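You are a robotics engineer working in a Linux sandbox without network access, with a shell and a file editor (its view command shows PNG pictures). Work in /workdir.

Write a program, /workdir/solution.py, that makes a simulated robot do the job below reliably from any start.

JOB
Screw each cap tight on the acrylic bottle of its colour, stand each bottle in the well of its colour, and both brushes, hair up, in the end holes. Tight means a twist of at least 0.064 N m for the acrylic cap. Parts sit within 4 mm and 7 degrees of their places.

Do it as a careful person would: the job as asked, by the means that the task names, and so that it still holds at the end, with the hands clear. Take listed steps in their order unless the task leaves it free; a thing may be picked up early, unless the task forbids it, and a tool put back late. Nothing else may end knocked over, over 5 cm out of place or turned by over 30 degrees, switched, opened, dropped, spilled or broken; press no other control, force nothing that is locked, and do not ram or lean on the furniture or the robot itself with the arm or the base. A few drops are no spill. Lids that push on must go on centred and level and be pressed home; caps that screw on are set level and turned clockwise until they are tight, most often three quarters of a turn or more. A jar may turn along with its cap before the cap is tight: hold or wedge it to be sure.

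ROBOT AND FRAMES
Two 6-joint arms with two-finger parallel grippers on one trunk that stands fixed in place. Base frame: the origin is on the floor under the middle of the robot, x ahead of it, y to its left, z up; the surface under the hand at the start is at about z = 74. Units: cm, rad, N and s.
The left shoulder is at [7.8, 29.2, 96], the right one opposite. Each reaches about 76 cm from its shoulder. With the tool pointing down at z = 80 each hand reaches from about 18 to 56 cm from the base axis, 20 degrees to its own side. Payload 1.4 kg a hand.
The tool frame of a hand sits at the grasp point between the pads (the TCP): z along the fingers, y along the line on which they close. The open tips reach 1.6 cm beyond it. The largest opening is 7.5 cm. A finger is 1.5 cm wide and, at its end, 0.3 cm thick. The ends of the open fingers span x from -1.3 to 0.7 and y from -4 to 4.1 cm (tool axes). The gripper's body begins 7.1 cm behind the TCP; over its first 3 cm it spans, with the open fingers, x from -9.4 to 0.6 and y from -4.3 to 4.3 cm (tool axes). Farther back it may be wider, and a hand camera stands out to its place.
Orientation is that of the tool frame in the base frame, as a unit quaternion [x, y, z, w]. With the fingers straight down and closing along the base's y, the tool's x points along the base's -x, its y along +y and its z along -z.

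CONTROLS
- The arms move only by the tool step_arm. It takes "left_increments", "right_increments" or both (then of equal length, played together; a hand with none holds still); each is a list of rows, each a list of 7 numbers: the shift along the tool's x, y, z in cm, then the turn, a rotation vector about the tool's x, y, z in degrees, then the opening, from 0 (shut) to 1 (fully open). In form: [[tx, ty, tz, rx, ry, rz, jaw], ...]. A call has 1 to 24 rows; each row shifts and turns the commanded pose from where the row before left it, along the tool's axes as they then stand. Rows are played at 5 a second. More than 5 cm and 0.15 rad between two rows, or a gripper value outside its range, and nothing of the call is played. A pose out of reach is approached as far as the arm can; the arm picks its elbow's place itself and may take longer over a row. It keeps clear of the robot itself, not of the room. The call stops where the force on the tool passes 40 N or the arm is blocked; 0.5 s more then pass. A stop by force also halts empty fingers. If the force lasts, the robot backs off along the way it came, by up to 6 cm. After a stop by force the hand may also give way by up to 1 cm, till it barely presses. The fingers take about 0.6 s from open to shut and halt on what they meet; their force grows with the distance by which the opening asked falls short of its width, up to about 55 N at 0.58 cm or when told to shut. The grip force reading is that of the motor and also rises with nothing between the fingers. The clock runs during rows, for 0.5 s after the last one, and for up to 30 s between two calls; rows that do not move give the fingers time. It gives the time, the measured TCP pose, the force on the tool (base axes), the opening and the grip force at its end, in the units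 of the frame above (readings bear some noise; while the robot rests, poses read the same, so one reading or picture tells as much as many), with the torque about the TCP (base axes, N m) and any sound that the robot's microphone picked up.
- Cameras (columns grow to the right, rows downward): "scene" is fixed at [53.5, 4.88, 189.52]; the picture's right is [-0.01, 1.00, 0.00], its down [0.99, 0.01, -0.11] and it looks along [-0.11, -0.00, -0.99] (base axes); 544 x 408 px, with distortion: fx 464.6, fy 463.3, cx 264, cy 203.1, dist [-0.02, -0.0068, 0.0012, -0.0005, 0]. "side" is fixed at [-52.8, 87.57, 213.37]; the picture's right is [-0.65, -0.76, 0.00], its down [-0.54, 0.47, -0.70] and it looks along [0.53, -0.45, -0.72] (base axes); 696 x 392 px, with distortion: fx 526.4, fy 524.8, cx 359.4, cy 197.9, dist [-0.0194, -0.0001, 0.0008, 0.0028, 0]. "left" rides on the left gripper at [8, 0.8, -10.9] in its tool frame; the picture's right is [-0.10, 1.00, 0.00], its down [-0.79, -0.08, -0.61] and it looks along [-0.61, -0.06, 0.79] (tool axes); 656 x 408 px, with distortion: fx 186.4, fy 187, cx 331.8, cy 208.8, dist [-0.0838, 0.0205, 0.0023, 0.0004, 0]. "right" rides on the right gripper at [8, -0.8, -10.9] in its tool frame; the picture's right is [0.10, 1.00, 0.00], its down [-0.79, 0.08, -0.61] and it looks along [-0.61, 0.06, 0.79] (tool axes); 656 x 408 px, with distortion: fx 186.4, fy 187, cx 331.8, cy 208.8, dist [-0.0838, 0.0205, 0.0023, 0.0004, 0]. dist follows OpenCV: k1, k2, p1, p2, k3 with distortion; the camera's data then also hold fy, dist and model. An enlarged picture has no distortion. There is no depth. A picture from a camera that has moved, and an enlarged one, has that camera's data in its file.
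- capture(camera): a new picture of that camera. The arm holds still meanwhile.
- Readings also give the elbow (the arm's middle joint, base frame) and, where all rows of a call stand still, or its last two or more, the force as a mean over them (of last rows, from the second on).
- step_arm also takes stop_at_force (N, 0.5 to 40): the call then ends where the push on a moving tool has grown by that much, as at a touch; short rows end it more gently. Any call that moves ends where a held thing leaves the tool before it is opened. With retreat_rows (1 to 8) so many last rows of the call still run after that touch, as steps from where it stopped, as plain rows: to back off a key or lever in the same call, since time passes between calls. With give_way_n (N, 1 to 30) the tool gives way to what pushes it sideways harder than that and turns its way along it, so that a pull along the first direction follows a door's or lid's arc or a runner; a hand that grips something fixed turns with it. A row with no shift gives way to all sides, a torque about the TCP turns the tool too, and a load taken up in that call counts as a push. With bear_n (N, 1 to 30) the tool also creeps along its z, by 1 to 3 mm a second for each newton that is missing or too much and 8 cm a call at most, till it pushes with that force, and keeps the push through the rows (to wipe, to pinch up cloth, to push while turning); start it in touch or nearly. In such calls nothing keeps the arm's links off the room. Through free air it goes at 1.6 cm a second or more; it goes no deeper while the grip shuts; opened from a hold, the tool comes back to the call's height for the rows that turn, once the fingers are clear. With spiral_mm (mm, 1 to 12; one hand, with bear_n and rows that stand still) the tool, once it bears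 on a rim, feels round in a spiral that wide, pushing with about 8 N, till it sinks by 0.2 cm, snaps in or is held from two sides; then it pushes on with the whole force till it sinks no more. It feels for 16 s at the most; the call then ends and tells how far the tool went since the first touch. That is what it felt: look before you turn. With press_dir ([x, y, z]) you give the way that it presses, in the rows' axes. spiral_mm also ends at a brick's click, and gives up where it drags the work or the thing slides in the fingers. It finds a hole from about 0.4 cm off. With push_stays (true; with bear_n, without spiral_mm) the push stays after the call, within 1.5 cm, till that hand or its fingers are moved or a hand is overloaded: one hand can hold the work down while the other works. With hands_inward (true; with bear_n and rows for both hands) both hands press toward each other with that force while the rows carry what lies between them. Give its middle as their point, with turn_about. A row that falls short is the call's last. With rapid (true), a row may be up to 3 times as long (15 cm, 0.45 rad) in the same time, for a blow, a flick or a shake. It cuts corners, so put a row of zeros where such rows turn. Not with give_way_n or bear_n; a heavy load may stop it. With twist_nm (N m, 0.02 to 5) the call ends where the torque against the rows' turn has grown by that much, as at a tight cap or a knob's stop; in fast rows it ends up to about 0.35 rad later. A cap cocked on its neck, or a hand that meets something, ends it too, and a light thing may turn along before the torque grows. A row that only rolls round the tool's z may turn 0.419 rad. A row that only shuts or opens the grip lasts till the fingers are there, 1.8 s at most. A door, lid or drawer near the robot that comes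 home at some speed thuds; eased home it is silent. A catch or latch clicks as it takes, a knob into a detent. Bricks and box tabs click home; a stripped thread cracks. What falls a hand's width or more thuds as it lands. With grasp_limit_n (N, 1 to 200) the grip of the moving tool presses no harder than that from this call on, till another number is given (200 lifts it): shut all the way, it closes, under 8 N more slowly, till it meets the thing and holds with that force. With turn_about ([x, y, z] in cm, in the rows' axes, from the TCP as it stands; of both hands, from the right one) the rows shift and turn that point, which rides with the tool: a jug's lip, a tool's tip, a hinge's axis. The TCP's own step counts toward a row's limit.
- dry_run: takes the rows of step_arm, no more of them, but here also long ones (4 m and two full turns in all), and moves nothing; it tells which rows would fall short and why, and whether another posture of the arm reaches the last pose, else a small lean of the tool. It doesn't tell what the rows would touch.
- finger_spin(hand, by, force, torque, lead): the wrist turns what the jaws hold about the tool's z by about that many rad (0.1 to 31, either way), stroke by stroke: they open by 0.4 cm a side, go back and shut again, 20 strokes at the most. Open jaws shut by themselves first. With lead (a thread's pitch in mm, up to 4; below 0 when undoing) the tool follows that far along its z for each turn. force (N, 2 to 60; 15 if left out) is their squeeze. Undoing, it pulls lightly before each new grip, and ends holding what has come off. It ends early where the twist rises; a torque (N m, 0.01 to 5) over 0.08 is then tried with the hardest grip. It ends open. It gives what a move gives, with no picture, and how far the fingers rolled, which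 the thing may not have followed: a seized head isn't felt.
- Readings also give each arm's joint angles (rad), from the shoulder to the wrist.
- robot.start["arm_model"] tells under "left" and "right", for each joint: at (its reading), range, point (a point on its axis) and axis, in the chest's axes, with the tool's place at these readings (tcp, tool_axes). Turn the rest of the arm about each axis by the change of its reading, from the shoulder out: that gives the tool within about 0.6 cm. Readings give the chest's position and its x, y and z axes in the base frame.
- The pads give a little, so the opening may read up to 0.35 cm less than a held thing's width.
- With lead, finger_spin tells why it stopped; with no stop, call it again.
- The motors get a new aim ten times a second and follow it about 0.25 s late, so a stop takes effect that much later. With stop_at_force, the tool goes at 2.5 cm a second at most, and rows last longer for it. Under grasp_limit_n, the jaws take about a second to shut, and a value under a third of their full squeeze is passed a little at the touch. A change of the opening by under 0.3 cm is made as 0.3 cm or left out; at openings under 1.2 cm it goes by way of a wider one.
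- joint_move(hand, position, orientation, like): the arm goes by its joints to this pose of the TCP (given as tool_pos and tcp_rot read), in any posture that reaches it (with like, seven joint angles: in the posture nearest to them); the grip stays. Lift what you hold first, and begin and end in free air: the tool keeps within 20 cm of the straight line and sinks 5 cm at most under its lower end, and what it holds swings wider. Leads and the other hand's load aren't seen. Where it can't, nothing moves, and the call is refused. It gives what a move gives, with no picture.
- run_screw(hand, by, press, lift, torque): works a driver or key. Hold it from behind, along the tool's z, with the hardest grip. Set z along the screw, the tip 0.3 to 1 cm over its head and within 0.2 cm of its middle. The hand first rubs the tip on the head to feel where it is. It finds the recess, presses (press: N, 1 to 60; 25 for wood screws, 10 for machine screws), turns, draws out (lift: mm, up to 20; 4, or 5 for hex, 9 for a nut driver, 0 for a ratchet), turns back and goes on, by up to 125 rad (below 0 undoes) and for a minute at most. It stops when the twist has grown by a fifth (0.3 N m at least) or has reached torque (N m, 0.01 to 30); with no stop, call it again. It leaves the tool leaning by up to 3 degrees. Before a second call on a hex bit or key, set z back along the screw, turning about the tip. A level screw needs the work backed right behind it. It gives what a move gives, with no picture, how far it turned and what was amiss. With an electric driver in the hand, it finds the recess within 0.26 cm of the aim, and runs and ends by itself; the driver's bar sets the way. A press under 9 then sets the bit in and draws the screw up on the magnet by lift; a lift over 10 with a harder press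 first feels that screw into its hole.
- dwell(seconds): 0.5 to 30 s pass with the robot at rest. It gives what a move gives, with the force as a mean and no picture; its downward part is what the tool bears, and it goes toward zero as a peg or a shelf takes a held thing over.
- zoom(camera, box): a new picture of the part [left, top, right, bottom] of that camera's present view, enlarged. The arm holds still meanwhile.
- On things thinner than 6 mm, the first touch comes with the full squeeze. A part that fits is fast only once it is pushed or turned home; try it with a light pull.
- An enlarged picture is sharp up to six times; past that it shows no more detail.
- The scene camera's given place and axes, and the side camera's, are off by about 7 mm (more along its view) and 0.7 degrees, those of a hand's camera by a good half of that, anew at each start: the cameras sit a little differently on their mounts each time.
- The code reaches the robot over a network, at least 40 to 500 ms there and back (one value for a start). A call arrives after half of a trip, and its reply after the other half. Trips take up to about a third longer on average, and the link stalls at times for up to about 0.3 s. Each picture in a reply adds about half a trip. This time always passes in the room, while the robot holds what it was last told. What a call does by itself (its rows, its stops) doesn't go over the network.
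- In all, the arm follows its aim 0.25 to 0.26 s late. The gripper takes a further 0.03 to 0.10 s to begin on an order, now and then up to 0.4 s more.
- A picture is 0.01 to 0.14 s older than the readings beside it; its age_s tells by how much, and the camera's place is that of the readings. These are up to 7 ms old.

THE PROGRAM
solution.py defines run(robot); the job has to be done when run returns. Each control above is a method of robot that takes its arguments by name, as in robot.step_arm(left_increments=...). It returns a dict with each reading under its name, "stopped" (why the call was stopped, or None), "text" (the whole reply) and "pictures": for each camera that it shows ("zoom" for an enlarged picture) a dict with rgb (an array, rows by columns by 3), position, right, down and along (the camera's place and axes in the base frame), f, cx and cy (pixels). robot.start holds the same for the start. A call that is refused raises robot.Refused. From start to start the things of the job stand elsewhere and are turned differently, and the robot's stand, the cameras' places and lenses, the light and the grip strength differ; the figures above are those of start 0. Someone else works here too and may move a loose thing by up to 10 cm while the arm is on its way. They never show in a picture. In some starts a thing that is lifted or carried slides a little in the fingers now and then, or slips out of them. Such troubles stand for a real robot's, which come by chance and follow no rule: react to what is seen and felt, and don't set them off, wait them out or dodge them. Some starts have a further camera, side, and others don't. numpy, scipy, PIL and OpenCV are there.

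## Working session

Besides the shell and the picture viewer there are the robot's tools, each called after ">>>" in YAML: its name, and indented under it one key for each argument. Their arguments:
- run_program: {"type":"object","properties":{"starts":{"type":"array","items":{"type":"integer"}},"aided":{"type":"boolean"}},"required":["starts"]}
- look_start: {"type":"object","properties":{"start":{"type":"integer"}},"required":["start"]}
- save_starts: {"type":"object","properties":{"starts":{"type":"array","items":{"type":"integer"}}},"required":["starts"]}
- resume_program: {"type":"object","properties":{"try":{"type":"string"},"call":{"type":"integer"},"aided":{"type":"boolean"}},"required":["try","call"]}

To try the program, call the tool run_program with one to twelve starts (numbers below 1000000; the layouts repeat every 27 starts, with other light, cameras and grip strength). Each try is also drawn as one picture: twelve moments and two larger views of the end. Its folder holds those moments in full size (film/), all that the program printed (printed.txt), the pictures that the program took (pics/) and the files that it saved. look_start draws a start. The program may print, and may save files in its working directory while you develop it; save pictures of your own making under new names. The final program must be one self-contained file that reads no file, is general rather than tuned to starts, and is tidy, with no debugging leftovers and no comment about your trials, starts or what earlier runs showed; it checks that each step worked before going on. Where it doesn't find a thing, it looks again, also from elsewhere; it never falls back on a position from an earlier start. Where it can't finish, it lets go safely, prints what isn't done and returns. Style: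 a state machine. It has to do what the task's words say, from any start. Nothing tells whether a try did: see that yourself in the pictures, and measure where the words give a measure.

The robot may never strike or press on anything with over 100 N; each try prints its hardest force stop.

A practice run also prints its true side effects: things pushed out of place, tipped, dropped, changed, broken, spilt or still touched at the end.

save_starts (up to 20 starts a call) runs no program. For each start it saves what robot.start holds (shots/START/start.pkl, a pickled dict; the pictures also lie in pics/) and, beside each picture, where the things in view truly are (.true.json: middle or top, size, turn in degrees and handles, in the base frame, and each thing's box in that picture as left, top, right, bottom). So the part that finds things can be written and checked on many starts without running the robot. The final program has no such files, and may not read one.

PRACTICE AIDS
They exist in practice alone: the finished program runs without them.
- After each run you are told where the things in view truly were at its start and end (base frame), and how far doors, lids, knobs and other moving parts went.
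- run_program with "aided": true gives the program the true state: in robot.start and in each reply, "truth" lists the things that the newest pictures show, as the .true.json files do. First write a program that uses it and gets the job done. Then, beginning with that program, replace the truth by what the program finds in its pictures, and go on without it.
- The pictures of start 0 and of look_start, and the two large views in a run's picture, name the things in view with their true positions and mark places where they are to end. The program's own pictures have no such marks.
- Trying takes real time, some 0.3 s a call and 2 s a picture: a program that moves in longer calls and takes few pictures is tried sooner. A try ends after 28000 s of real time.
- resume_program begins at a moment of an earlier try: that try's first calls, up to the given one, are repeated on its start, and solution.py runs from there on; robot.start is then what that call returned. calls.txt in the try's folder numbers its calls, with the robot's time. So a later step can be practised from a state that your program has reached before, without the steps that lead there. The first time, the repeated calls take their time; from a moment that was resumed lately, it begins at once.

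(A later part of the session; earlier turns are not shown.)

```bash
cd /workdir; wc -l parts/*; free -m; cat parts/00_head* parts/10_geometry* parts/20_pictures*
```

```text
    18 parts/00_head.py
   145 parts/10_geometry.py
   193 parts/20_pictures.py
   108 parts/30_stand.py
   249 parts/40_arm.py
   153 parts/50_things.py
   155 parts/60_scene.py
   243 parts/70_planning.py
   267 parts/80_finding.py
   157 parts/85_eyes.py
   262 parts/90_hands.py
   139 parts/95_job.py
  2089 total
               total        used        free      shared  buff/cache   available
Mem:            3984         340        3519          13         357        3644
Swap:              0           0           0
"""Paint stand job."""
from contextlib import contextmanager, suppress
from dataclasses import dataclass, replace
from enum import Enum
from functools import cached_property
from itertools import chain

import cv2
import numpy as np
from scipy.optimize import least_squares
from scipy.spatial.transform import Rotation

TABLE_Z, BOARD_Z = 74.0, 74.6


class Trouble(Exception):
    """A step did not go as planned."""

# ---------------------------------------------------------------- geometry

UP = np.array([0.0, 0.0, 1.0])
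TOOL_DOWN = np.diag([-1.0, 1.0, -1.0])


def unit(v):
    v = np.asarray(v, float)
    return v / np.maximum(np.linalg.norm(v, axis=-1, keepdims=True), 1e-9)


def dot(a, b):
    return (a * b).sum(-1)


def norm(v):
    return np.linalg.norm(v, axis=-1)


def apply(rotation, v):
    return (rotation @ np.asarray(v, float)[..., None])[..., 0]


def inverse(rotation):
    return np.swapaxes(rotation, -1, -2)


def about(axis, angle):
    """Rotations by the given angles about axis 0, 1 or 2."""
    c, s = np.cos(angle), np.sin(angle)
    i, j = (axis + 1) % 3, (axis + 2) % 3
    out = np.zeros(np.shape(angle) + (3, 3))
    out[..., axis, axis] = 1
    out[..., i, i] = out[..., j, j] = c
    out[..., i, j], out[..., j, i] = -s, s
    return out


def from_vector(v):
    return Rotation.from_rotvec(v).as_matrix()


def to_vector(rotation):
    return Rotation.from_matrix(rotation).as_rotvec()


def angle_between(a, b):
    return np.arctan2(norm(np.cross(a, b)), dot(a, b))


def turn_onto(a, b):
    """The shortest rotation that takes direction a to direction b."""
    return from_vector(unit(np.cross(a, b)) * angle_between(a, b)[..., None])


def across(axis):
    """Two unit vectors at right angles to an axis and to each other."""
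    first = unit(np.cross(axis, np.where(np.abs(axis[..., 2:]) > 0.9, [1.0, 0, 0], UP)))
    return first, np.cross(axis, first)


def tool_axes(heading, lean):
    """Tool axes with level jaws, leaning from straight down toward a heading."""
    return about(2, heading) @ about(1, -np.asarray(lean, float)) @ TOOL_DOWN


def grid(*ranges):
    """All combinations of the given values, one array for each range."""
    return [a.ravel() for a in np.meshgrid(*ranges, indexing="ij")]


def cube(centre, half):
    return centre + np.stack(grid(*[[-half, half]] * 3), 1)


def degrees(first, last, step):
    return np.radians(np.arange(first, last + step / 2, step))


@dataclass(eq=False)
class Solid:
    """A box, or a cylinder about its third axis, with half its sizes."""
    centre: np.ndarray
    axes: np.ndarray
    half: np.ndarray
    round: bool = False

    def distance(self, points):
        """No more than the distance of the points from the solid; negative inside it."""
        x, y, z = np.moveaxis(np.abs((points - self.centre) @ self.axes), -1, 0)
        if self.round:
            return np.maximum(np.sqrt(x * x + y * y) - self.half[0], z - self.half[2])
        return np.maximum(np.maximum(x - self.half[0], y - self.half[1]), z - self.half[2])


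# -------------------------------------------------------------- kinematics

JOINT_LOW = np.array([-2.583, -1.536, 0.60, -1.536, 0.25, -2.059])
JOINT_HIGH = np.array([3.019, 2.059, 3.054, 1.536, 2.89, 2.059])
SHOULDER_OUT, UPPER_ARM, WRIST_LINK = 2.0, 26.4, 7.4
FOREARM = np.array([24.5, 0.0, 6.0])
ELBOW_STRAIGHT = np.arctan2(FOREARM[2], FOREARM[0])
WRIST_TO_TCP = np.array([4.4, 0.0, 16.63])


def arm_root(side):
    return np.array([6.0, 30.0 * side, 96.0])


def forward(side, q):
    """The ideal arm: TCP, tool axes, and the places of shoulder, elbow and both wrist joints."""
    q = np.moveaxis(np.asarray(q, float), -1, 0)
    plane = about(2, -side * q[0])
    shoulder = arm_root(side) + apply(plane, [SHOULDER_OUT, 0, 0])
    elbow = shoulder + apply(plane @ about(1, q[1]), [0, 0, UPPER_ARM])
    pitch = elbow + apply(plane @ about(1, q[1] + q[2] - np.pi / 2), FOREARM)
    link = plane @ about(1, q[1] + q[2] + q[3] - np.pi)
    wrist = pitch + apply(link, [0, 0, -WRIST_LINK])
    axes = link @ about(0, side * (q[4] - np.pi / 2)) @ about(2, side * q[5]) @ TOOL_DOWN
    return wrist + apply(axes, WRIST_TO_TCP), axes, (shoulder, elbow, pitch, wrist)


def backward(side, tcp, axes):
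    """Joint angles of the ideal arm for a tool pose; NaN where it is too far away."""
    wrist = tcp - apply(axes, WRIST_TO_TCP) - arm_root(side)
    heading = np.arctan2(wrist[..., 1], wrist[..., 0])
    m = about(2, -heading) @ axes @ TOOL_DOWN
    swing = np.arcsin(np.clip(-m[..., 1, 2], -1, 1))
    pitch = np.arctan2(m[..., 0, 2], m[..., 2, 2])
    roll = np.arctan2(m[..., 1, 0], m[..., 1, 1])
    out = np.hypot(wrist[..., 0], wrist[..., 1]) - SHOULDER_OUT + WRIST_LINK * np.sin(pitch)
    high = wrist[..., 2] + WRIST_LINK * np.cos(pitch)
    forearm = norm(FOREARM)
    cosine = (out ** 2 + high ** 2 - UPPER_ARM ** 2 - forearm ** 2) / (2 * UPPER_ARM * forearm)
    bend = np.arccos(np.where(np.abs(cosine) <= 1, cosine, np.nan))
    shoulder = np.arctan2(out, high) - np.arctan2(forearm * np.sin(bend), UPPER_ARM + forearm * cosine)
    elbow = bend + ELBOW_STRAIGHT
    return np.stack([-side * heading, shoulder, elbow, pitch + np.pi - shoulder - elbow,
                     side * swing + np.pi / 2, side * roll], -1)


def joint_room(q):
    """How far the nearest joint is from its end; negative where a pose can't be reached."""
    return np.nan_to_num(np.minimum(q - JOINT_LOW, JOINT_HIGH - q).min(-1), nan=-1.0)

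# ---------------------------------------------------------------- pictures

BROWN = np.array([0.2, -0.3])          # the chroma of the board
WHITE = np.array([-0.1, 0.2])           # the tint of white paper on it


class View:
    """A picture together with the best known pose of its camera."""

    def __init__(self, picture, place=None, axes=None):
        self.rgb = picture["rgb"]
        self.size = np.array(self.rgb.shape[1::-1])
        self.focal = np.array([picture["f"], picture.get("fy", picture["f"])])
        self.centre = np.array([picture["cx"], picture["cy"]])
        self.dist = picture.get("dist")
        self.stated_place = np.array(picture["position"], float)
        self.stated_axes = Rotation.from_matrix(
            np.stack([picture["right"], picture["down"], picture["along"]], 1)).as_matrix()
        self.place = self.stated_place if place is None else place
        self.axes = self.stated_axes if axes is None else axes
        self.hidden = None              # a mask of what the robot covers
        self.covariance = None          # of the camera's turn and shift, once landmarks have fixed them

    def project(self, points):
        local = (points - self.place) @ self.axes
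        xy = local[..., :2] / np.maximum(local[..., 2:], 0.1)
        if self.dist is not None:
            k1, k2, p1, p2 = self.dist[:4]
            x, y = xy[..., 0], xy[..., 1]
            rr = np.minimum(x * x + y * y, 9.0)
            radial = 1 + k1 * rr + k2 * rr * rr
            xy = np.stack([x * radial + 2 * p1 * x * y + p2 * (rr + 2 * x * x),
                           y * radial + 2 * p2 * x * y + p1 * (rr + 2 * y * y)], -1)
        return self.centre + self.focal * xy

    def on_level(self, pixels, z):
        """Where the rays through pixels of an undistorted picture meet the level z."""
        xy = (np.asarray(pixels, float) - self.centre) / self.focal
        rays = np.concatenate([xy, np.ones_like(xy[..., :1])], -1) @ self.axes.T
        return self.place + rays * (z - self.place[2]) / np.minimum(rays[..., 2:], -1e-3)

    def shows(self, pixels, border=2):
        inside = np.all((pixels >= border) & (pixels <= self.size - 1 - border), -1)
        return inside if self.hidden is None else inside & (sample(self.hidden, pixels) < 0.5)

    def hide(self, centres, radii):
        """Mask what some balls cover."""
        if self.hidden is None:
            self.hidden = np.zeros(self.rgb.shape[:2], np.float32)
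        depths = (centres - self.place) @ self.axes[:, 2]
        for centre, radius, depth in zip(centres, np.broadcast_to(radii, len(centres)), depths):
            if depth > 2 * radius:
                size = radius * self.scale_at(centre) * norm(centre - self.place) / depth
                cv2.circle(self.hidden, self.project(centre).astype(int).tolist(), int(size) + 1, 1, -1)

    def scale_at(self, point):
        """Pixels to the centimetre at a point."""
        return self.focal[0] / max((point - self.place) @ self.axes[:, 2], 1.0)

    def smooth(self, blur):
        return cv2.GaussianBlur(np.sqrt(self.rgb.astype(np.float32) + 4), (0, 0), blur)

    @cached_property
    def softened(self):
        return self.smooth(1.1)

    @cached_property
    def edge_field(self):
        """The doubled angle of the edges' normals, as vectors that are short where there is no edge."""
        image = self.smooth(2.0)
        gx, gy = cv2.Sobel(image, -1, 1, 0) / 8, cv2.Sobel(image, -1, 0, 1) / 8
        xx, xy, yy = dot(gx, gx), dot(gx, gy), dot(gy, gy)
        return cv2.GaussianBlur(np.stack([xx - yy, 2 * xy], 2) / (xx + yy + 0.004)[..., None], (0, 0), 1.5)

    @cached_property
    def tint(self):
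        """Colour, regardless of brightness, as a vector from the brown of board and table."""
        red, green, blue = np.moveaxis(np.log(cv2.GaussianBlur(self.rgb.astype(np.float32), (0, 0), 1) + 8), 2, 0)
        chroma = np.stack([red - green, blue - (red + green) / 2], 2)
        brown = np.vstack([BROWN, chroma[norm(chroma - BROWN) < 0.3]])
        return chroma - np.median(brown, axis=0).astype(np.float32)


def sample(image, pixels):
    """Interpolated values of an image at an array of pixel positions."""
    flat = np.clip(np.asarray(pixels, np.float32).reshape(-1, 2), -1e4, 1e4)
    padded = np.concatenate([flat, np.zeros((-len(flat) % 256, 2), np.float32)]).reshape(-1, 256, 2)
    values = cv2.remap(image, padded, None, cv2.INTER_LINEAR, borderMode=cv2.BORDER_REPLICATE)
    return values.reshape((-1,) + image.shape[2:])[:len(flat)].reshape(np.shape(pixels)[:-1] + image.shape[2:])


def project_edges(view, points, tangents):
    """Pixels of edge points and the normals of the edges there."""
    pixels = view.project(points)
    along = unit(view.project(points + 0.01 * tangents) - pixels)
    return pixels, np.stack([-along[..., 1], along[..., 0]], -1)


def nearest_edges(image, pixels, normals, reach):
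    """For each pixel, the offset along its normal to a clear nearby edge, and whether there is one."""
    steps = np.arange(-reach - 1.5, reach + 1.51, 0.5)
    profile = sample(image, pixels[:, None] + steps[:, None] * normals[:, None])
    slope = norm(profile[:, 2:] - profile[:, :-2])
    before, middle, after, steps = slope[:, :-2], slope[:, 1:-1], slope[:, 2:], steps[2:-2]
    peaks = (middle >= before) & (middle >= after)
    merit = np.minimum(middle, 0.6) * peaks * np.exp(-0.5 * (steps / (0.6 * reach)) ** 2)
    best = np.arange(len(pixels)), merit.argmax(1)
    curve = np.minimum(before[best] - 2 * middle[best] + after[best], -1e-6)
    return steps[best[1]] + 0.25 * (before[best] - after[best]) / curve, merit[best] > 0.07


def outline_merit(views, outline, trials):
    """For each set of parameters, how well an outline runs along the edges in the views, from -1 to 1."""
    total, count = 0, 10
    for view in views:
        points, tangents, usable = outline(trials, view)
        pixels, n = project_edges(view, points, tangents)
        f, usable = sample(view.edge_field, pixels), usable & view.shows(pixels)
        agreement = f[..., 0] * (n[..., 0] ** 2 - n[..., 1] ** 2) + 2 * f[..., 1] * n[..., 0] * n[..., 1]
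        total, count = total + (agreement * usable).sum(-1), count + usable.sum(-1)
    return total / np.maximum(count, 0.8 * np.median(count))


def search_outline(views, outline, guess, spread, rng, count=3000):
    """Coarse random search for the parameters at which an outline lies along edges in the views."""
    trials = guess + spread * rng.normal(size=(count, len(guess)))
    trials[0], keep = guess, max(count // 250, 4)
    for shrink in (0.25, 0.16, 0.1, 0.07, 0.045, 0.0):
        merits = np.concatenate([outline_merit(views, outline, part)
                                 for part in np.array_split(trials, len(trials) // 400 + 1)])
        best = trials[np.argsort(-merits)[:keep]]
        trials = np.vstack([best, np.repeat(best, 30, 0) + shrink * spread * rng.normal(size=(30 * keep, len(guess)))])
    return best[0]


@dataclass
class Fit:
    values: np.ndarray
    covariance: np.ndarray
    shown: np.ndarray       # for each view, how many points of the outline it shows
    matched: np.ndarray     # and how many of them lie on edges

    def count(self):
        return self.matched.sum()

    def share(self):
        return self.matched.sum() / max(self.shown.sum(), 1)


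def fit_outline(views, outline, guess, spread, reaches=(8, 5, 3, 3), prior=None, slack=None):
    """Refine the parameters of an outline on the edges in views, each of which may be off by a slack in pixels."""
    size, shifts = len(guess), np.zeros(2 * len(views))
    values, prior = np.append(guess, shifts), np.append(guess if prior is None else prior, shifts)
    spread = np.append(spread, shifts + 1e-3 if slack is None else np.repeat(slack, 2))
    nudges = np.vstack([np.zeros(len(values)), 1e-3 * np.eye(len(values))])

    def drawn(values, number):
        pixels = views[number].project(outline(values[:size] + nudges[:size + 1, :size], views[number])[0])
        moved = (values + nudges)[:, None, size + 2 * number:size + 2 * number + 2]
        return np.concatenate([pixels, np.repeat(pixels[:1], len(shifts), 0)]) + moved

    for reach in reaches:
        targets, shown = [], []
        for number, view in enumerate(views):
            points, tangents, usable = outline(values[:size], view)
            pixels, normals = drawn(values, number)[0], project_edges(view, points, tangents)[1]
            usable = usable & view.shows(pixels, 4)
            offsets, found = nearest_edges(view.softened, pixels, normals, reach)
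            targets.append((pixels + offsets[:, None] * normals, normals, usable & found))
            shown.append(usable.sum())
        for _ in range(4):
            misses = [dot(drawn(values, number) - edges, normals)[:, used]
                      for number, (edges, normals, used) in enumerate(targets)]
            errors, *nudged = np.concatenate(misses, 1)
            slopes = (nudged - errors).T / 1e-3
            weighted = slopes / (1 + (errors / (0.25 * reach)) ** 2)[:, None]
            information = weighted.T @ slopes + np.diag(1 / spread ** 2)
            values = values - np.linalg.solve(information, weighted.T @ errors + (values - prior) / spread ** 2)
    return Fit(values[:size], np.linalg.inv(information)[:size, :size], np.array(shown),
               np.array([(np.abs(miss[0]) < 1.3).sum() for miss in misses]))


def straight_edge(start, end, count):
    start, end = np.array(start, float), np.array(end, float)
    parts = 0.07 + 0.86 * (np.arange(count)[:, None] + 0.5) / count
    return start + parts * (end - start), np.tile(unit(end - start), (count, 1))


def level_circle(centre, radius, count):
    a = np.arange(count) * 2 * np.pi / count
    out = np.stack([np.cos(a), np.sin(a), 0 * a], 1)
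    return np.array(centre) + radius * out, np.cross(UP, out)
```

```bash
cd /workdir; cat parts/40_arm*
```

```text
# -------------------------------------------------------------------- arms

FULL_GAP = 7.5
JOINT_FRICTION = np.array([0.002, 0.004, 0.002, 0.009, 0.008, 0.010])    # rad by which a joint trails its aim
JOINT_SLACK = np.array([0.001, 0.0015, 0.002, 0.003, 0.003, 0.005])      # rad that count as arrived
JOINT_STIFFNESS = np.array([320, 320, 320, 25, 25, 25]) * 100.0          # N cm / rad

# A finger in tool axes, level by level: z, its edge toward -x, its thickness.
FINGER = np.array([(1.6, -0.6, 0.3), (0.9, -1.2, 0.47), (0.1, -1.9, 0.66), (-0.9, -2.8, 0.9), (-2.2, -4.0, 1.5),
                   (-3.8, -5.5, 2.3), (-5.1, -9.6, 2.8)])
FINGER_FRONT = 0.65
FINGER_BALLS = np.array([(x, way * thick / 2, z - 0.3 * thick, thick / 2) for z, back, thick in FINGER
                         for x in np.linspace(back + thick / 2, FINGER_FRONT - thick / 2,
                                              int((FINGER_FRONT - back) / (0.5 + thick / 2)) + 2)
                         for way in (-1, 1)])
HAND_BALLS = np.array([(x, y, -7.3, 1.8) for x in (-8.3, -5.7, -3.1, -0.5) for y in (-3.3, -1.1, 1.1, 3.3)]
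                      + [(-4.4, 0, -10.5, 3.6), (-8.3, 0, -9.6, 2.2), (-4.4, 0, -13.5, 3.6), (-4.4, 0, -16.6, 4.6),
                         (0.5, 0, -12.3, 1.6), (3, 0, -12.3, 1.6), (5.5, 0, -12.3, 1.6), (8.7, 0, -11.8, 2.9)])


class Camera:
    """One of the robot's cameras. `pose_of` corrects the stated pose of its pictures."""

    def __init__(self, robot, name):
        self.robot, self.name = robot, name
        self.full = View(robot.start["pictures"][name])
        self.turn, self.shift = np.eye(3), np.zeros(3)

    def pose_of(self, view):
        return view.stated_place + self.shift, self.turn @ view.stated_axes

    def adopt(self, view):
        self.turn, self.shift = view.axes @ view.stated_axes.T, view.place - view.stated_place

    def look(self, points):
        """An enlarged picture that takes in the points."""
        self.full.place, self.full.axes = self.pose_of(self.full)
        size = self.full.size
        pixels = np.clip(self.full.project(points), 0, size)
        half = np.maximum(np.ptp(pixels, axis=0) / size, 1 / 6).max() * size / 2
        middle = np.clip((pixels.min(0) + pixels.max(0)) / 2, half, size - half)
        box = [int(round(v)) for v in np.concatenate([middle - half, middle + half])]
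        view = View(self.robot.zoom(camera=self.name, box=box)["pictures"]["zoom"])
        view.place, view.axes = self.pose_of(view)
        return view


class HandCamera(Camera):
    def __init__(self, robot, arm):
        super().__init__(robot, arm.name)
        self.arm = arm
        tcp, axes, _ = forward(arm.side, arm.q)
        self.mount_place, self.mount_axes = (self.full.place - tcp) @ axes, axes.T @ self.full.axes

    def joints_of(self, view):
        axes = view.stated_axes @ self.mount_axes.T
        return backward(self.arm.side, view.stated_place - axes @ self.mount_place, axes)

    def pose_at(self, q):
        tcp, axes = self.arm.pose(q)
        errors = self.arm.errors
        return (tcp + apply(axes, self.mount_place + errors[14:17]),
                axes @ from_vector(errors[11:14]) @ self.mount_axes)

    def pose_of(self, view):
        return self.pose_at(self.arm.q if view is self.full else self.joints_of(view))

    def look(self, points):
        """As for any camera, but with the arm at rest and the hand's own fingers masked."""
        self.arm.rest()
        view = super().look(points)
        tcp, axes = self.arm.pose()
        mask = np.zeros(view.rgb.shape[:2], np.uint8)
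        finger = np.array([(x, self.arm.gap / 2 + y, z + 0.05) for z, back, thick in FINGER
                           for x in (back - 0.1, FINGER_FRONT + 0.1) for y in (-0.05, thick + 0.15)])
        palm = np.stack(grid([-9.6, 0.8], [-6, 6], [-5.6, -8]), 1)
        for part in (finger, finger * [1, -1, 1], palm):
            pixels = np.clip(view.project(tcp + part @ axes.T), -2e4, 2e4).astype(np.int32)
            cv2.fillConvexPoly(mask, cv2.convexHull(pixels), 1)
        view.hidden = mask.astype(np.float32)
        return view


class Arm:
    """One arm, with a model of how its true pose differs from its readings."""

    # joint zeros, shift and tilt of the arm's foot, turn and shift of the hand camera, play of the wrist's joints
    USUAL_ERRORS = np.append(np.zeros(17), [0.004, 0.003])
    ERROR_SPREAD = np.repeat([0.02, 0.04, 1.5, 0.012, 0.004, 0.35, 0.0015], [3, 3, 3, 2, 3, 3, 2])
    VIEW_NOISE = np.diag(np.repeat([0.0018, 0.045], 3) ** 2)

    def __init__(self, robot, name):
        self.robot, self.name, self.side = robot, name, 1 if name == "left" else -1
        self.errors = self.USUAL_ERRORS
        self.read(robot.start)
        self.aim, self.opening = self.q, self.gap
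        self.load = None                # what the hand holds, in tool axes
        self.moving, self.parked = False, False
        self.camera = HandCamera(robot, self)

    def read(self, reply):
        axes = Rotation.from_quat(reply[self.name + "_tcp_rot"]).as_matrix()
        self.q = backward(self.side, np.array(reply[self.name + "_tool_pos"]), axes)
        if np.isnan(self.q).any():
            self.q = np.delete(reply[self.name + "_joint angles"], 2)
        self.gap, self.force = reply[self.name + "_finger_gap"], np.array(reply[self.name + "_ft_force"])
        return reply

    def foot(self):
        return arm_root(self.side), from_vector(np.append(self.errors[9:11], 0)), self.errors[6:9]

    def offsets(self, q):
        """True joint angles less their readings. The hand's weight takes up the play of the wrist."""
        pitch, swing, roll = q[..., 1] + q[..., 2] + q[..., 3] - np.pi, q[..., 4] - np.pi / 2, q[..., 5]
        below = WRIST_LINK + 5 * np.cos(swing) - 1.5 * np.sin(swing) * np.sin(roll)
        levers = np.stack([-below * np.sin(pitch) - 1.5 * np.cos(roll) * np.cos(pitch),
                           -np.cos(pitch) * (5 * np.sin(swing) + 1.5 * np.sin(roll) * np.cos(swing))], -1)
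        return self.errors[:6] + self.errors[17:] * np.tanh(levers) @ np.eye(6)[3:5]

    def pose(self, q=None):
        """The true TCP and tool axes at joint readings."""
        q = self.q if q is None else q
        tcp, axes, _ = forward(self.side, q + self.offsets(q))
        root, tilt, shift = self.foot()
        return (tcp - root) @ tilt.T + root + shift, tilt @ axes

    def joints(self, tcp, axes):
        """The joint readings at which the tool truly has a pose."""
        root, tilt, shift = self.foot()
        q = backward(self.side, (tcp - shift - root) @ tilt + root, tilt.T @ axes)
        return q - self.offsets(q - self.errors[:6])

    def balls(self, q, gap, load=None):
        """Centres and radii of balls that cover the hand, its load and the forearm."""
        fingers = FINGER_BALLS + np.sign(FINGER_BALLS) * [0, gap / 2, 0, 0]
        parts = np.vstack([fingers, HAND_BALLS] + ([] if load is None else [np.column_stack(load.balls())]))
        tcp, axes = self.pose(q)
        _, elbow, pitch, _ = (joint[..., None, :] for joint in forward(self.side, q)[2])
        forearm = pitch + np.linspace(0, 1, 6)[:, None] * (elbow - pitch)
        return (np.concatenate([tcp[..., None, :] + parts[:, :3] @ inverse(axes), forearm], -2),
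                np.append(parts[:, 3], np.full(6, 5.0)))

    def carried(self):
        return self.load.carried(*self.pose())

    def load_solids(self):
        return [] if self.load is None else self.carried().solids()

    def calibrate(self, views):
        """Fit the error model to views whose true camera poses are known; gives the misfit, 1 being usual."""
        q = np.array([self.camera.joints_of(v) for v in views])
        places, axes = np.array([v.place for v in views]), np.array([v.axes for v in views])
        weights = np.linalg.inv(np.linalg.cholesky([v.covariance + self.VIEW_NOISE for v in views]))

        def misfit(errors):
            self.errors = errors
            place, turned = self.camera.pose_at(q)
            misses = np.column_stack([to_vector(turned @ inverse(axes)), place - places])
            return np.append(apply(weights, misses), (errors - self.USUAL_ERRORS) / self.ERROR_SPREAD)

        result = least_squares(misfit, self.errors, x_scale=self.ERROR_SPREAD, loss="soft_l1", f_scale=2.5)
        self.errors = result.x
        return np.sqrt(np.mean(result.fun[:6 * len(views)] ** 2))

    def anchor(self):
        """Set the commanded pose, which steps are counted from, to where the arm is."""
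        self.aim = np.clip(self.q, JOINT_LOW + 0.01, JOINT_HIGH - 0.01)
        tcp, axes, _ = forward(self.side, self.aim)
        with suppress(self.robot.Refused):
            self.read(self.robot.joint_move(
                hand=self.name, position=tcp.tolist(), orientation=Rotation.from_matrix(axes).as_quat().tolist(),
                like=np.insert(self.aim, 2, 0).tolist()))

    def rest(self):
        if self.moving:
            self.read(self.robot.dwell(seconds=0.5))
        self.moving = False

    def send(self, aims, **options):
        """Play one row for each of at most 24 joint aims. Gives the reason if the call ended early."""
        tcp, axes, _ = forward(self.side, np.vstack([self.aim, aims]))
        back = inverse(axes[:-1])
        rows = np.column_stack([apply(back, np.diff(tcp, axis=0)), np.degrees(to_vector(back @ axes[1:])),
                                np.full(len(aims), self.opening / FULL_GAP)])
        reply = self.read(self.robot.step_arm(**{self.name + "_increments": rows.tolist()}, **options))
        self.moving, self.parked = np.abs(rows[-2:, :6]).max() > 0, False
        stopped = reply["stopped"] or next((key for key in reply if "out of reach" in key), None)
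        self.aim = self.q if stopped else aims[-1]
        return stopped

    def aims_along(self, path, stride, turn, push):
        """Aims for a path of joint angles, set ahead by the joints' friction and by their give under a push."""
        path = np.vstack([self.q, path])
        tcp, axes, _ = forward(self.side, path)
        stretch = 1 / np.sin(np.clip(path[:, 2] - ELBOW_STRAIGHT, 0.2, np.pi / 2))     # a straight elbow is slow
        cost = np.max([norm(np.diff(tcp, axis=0)) / stride, norm(to_vector(inverse(axes[:-1]) @ axes[1:])) / turn,
                       np.abs(np.diff(stretch)) / 0.13], axis=0)
        progress = np.concatenate([[0], np.cumsum(cost + 1e-6)])
        stations = np.linspace(0, progress[-1], int(progress[-1]) + 2)
        points = np.stack([np.interp(stations, progress, column) for column in path.T], 1)
        lead, aims = np.clip(self.aim - self.q, -JOINT_FRICTION, JOINT_FRICTION), []
        for before, point in zip(points, points[1:]):
            keen = np.minimum(np.abs(point - before) / (0.5 * JOINT_SLACK), 1)
            lead = lead + keen * (JOINT_FRICTION * np.sign(point - before) - lead)
            aims.append(point + lead + self.give(point, push))
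        return np.array(aims)

    def give(self, q, push):
        """How far the joints yield when the TCP pushes straight down with a force."""
        heights = forward(self.side, q + np.vstack([np.zeros(6), 1e-5 * np.eye(6)]))[0][:, 2]
        return -push * (heights[1:] - heights[0]) / 1e-5 / JOINT_STIFFNESS

    def follow(self, path, stride=3.0, push=0.0):
        aims = self.aims_along(path, stride, min(0.11, 0.06 * stride), push)
        aims = np.vstack([aims, np.tile(aims[-1], (2, 1))])
        for part in np.array_split(aims, (len(aims) - 1) // 24 + 1):
            stopped = self.send(part)
            if stopped:
                raise Trouble(f"the {self.name} arm was stopped: {stopped}")

    def glide(self, tcp, axes, stride=1.0, push=0.0):
        """Move straight to a pose; gives its joint angles."""
        first, turned = self.pose()
        parts = np.linspace(0, 1, 9)[1:, None]
        path = self.joints(first + parts * (tcp - first), from_vector(parts * to_vector(axes @ turned.T)) @ turned)
        if joint_room(path).min() < 0:
            raise Trouble(f"the {self.name} arm can't reach that far")
        self.follow(path, stride, push)
        return path[-1]

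    def settle(self, q, tolerance, point, tries=8):
        """Nudge the aim until a point of the tool rests where the joint angles q put it; gives the miss."""
        for attempt in range(tries):
            if self.miss(q, point) < tolerance * (1 + attempt / tries):
                break
            error = np.clip(q - self.q, -0.03, 0.03)
            way = np.sign(error)
            slack = np.maximum(0.7 * JOINT_FRICTION - (self.aim - self.q) * way, 0) * way
            self.send(np.tile(self.aim + np.where(np.abs(error) > JOINT_SLACK, 0.7 * error + slack, 0), (3, 1)))
        return self.miss(q, point)

    def miss(self, q, point):
        tcp, axes = self.pose(np.array([self.q, q]))
        shift = np.diff(tcp + apply(axes, point), axis=0)[0]
        return norm(shift * [1, 1, 0.5]) + max(0, 5 * norm(to_vector(axes[0] @ axes[1].T)) - 0.07)

    def grip(self, opening, force=None):
        self.opening = float(np.clip(opening, 0, FULL_GAP))
        self.send(np.tile(self.aim, (2, 1)), **({} if force is None else {"grasp_limit_n": force}))
```

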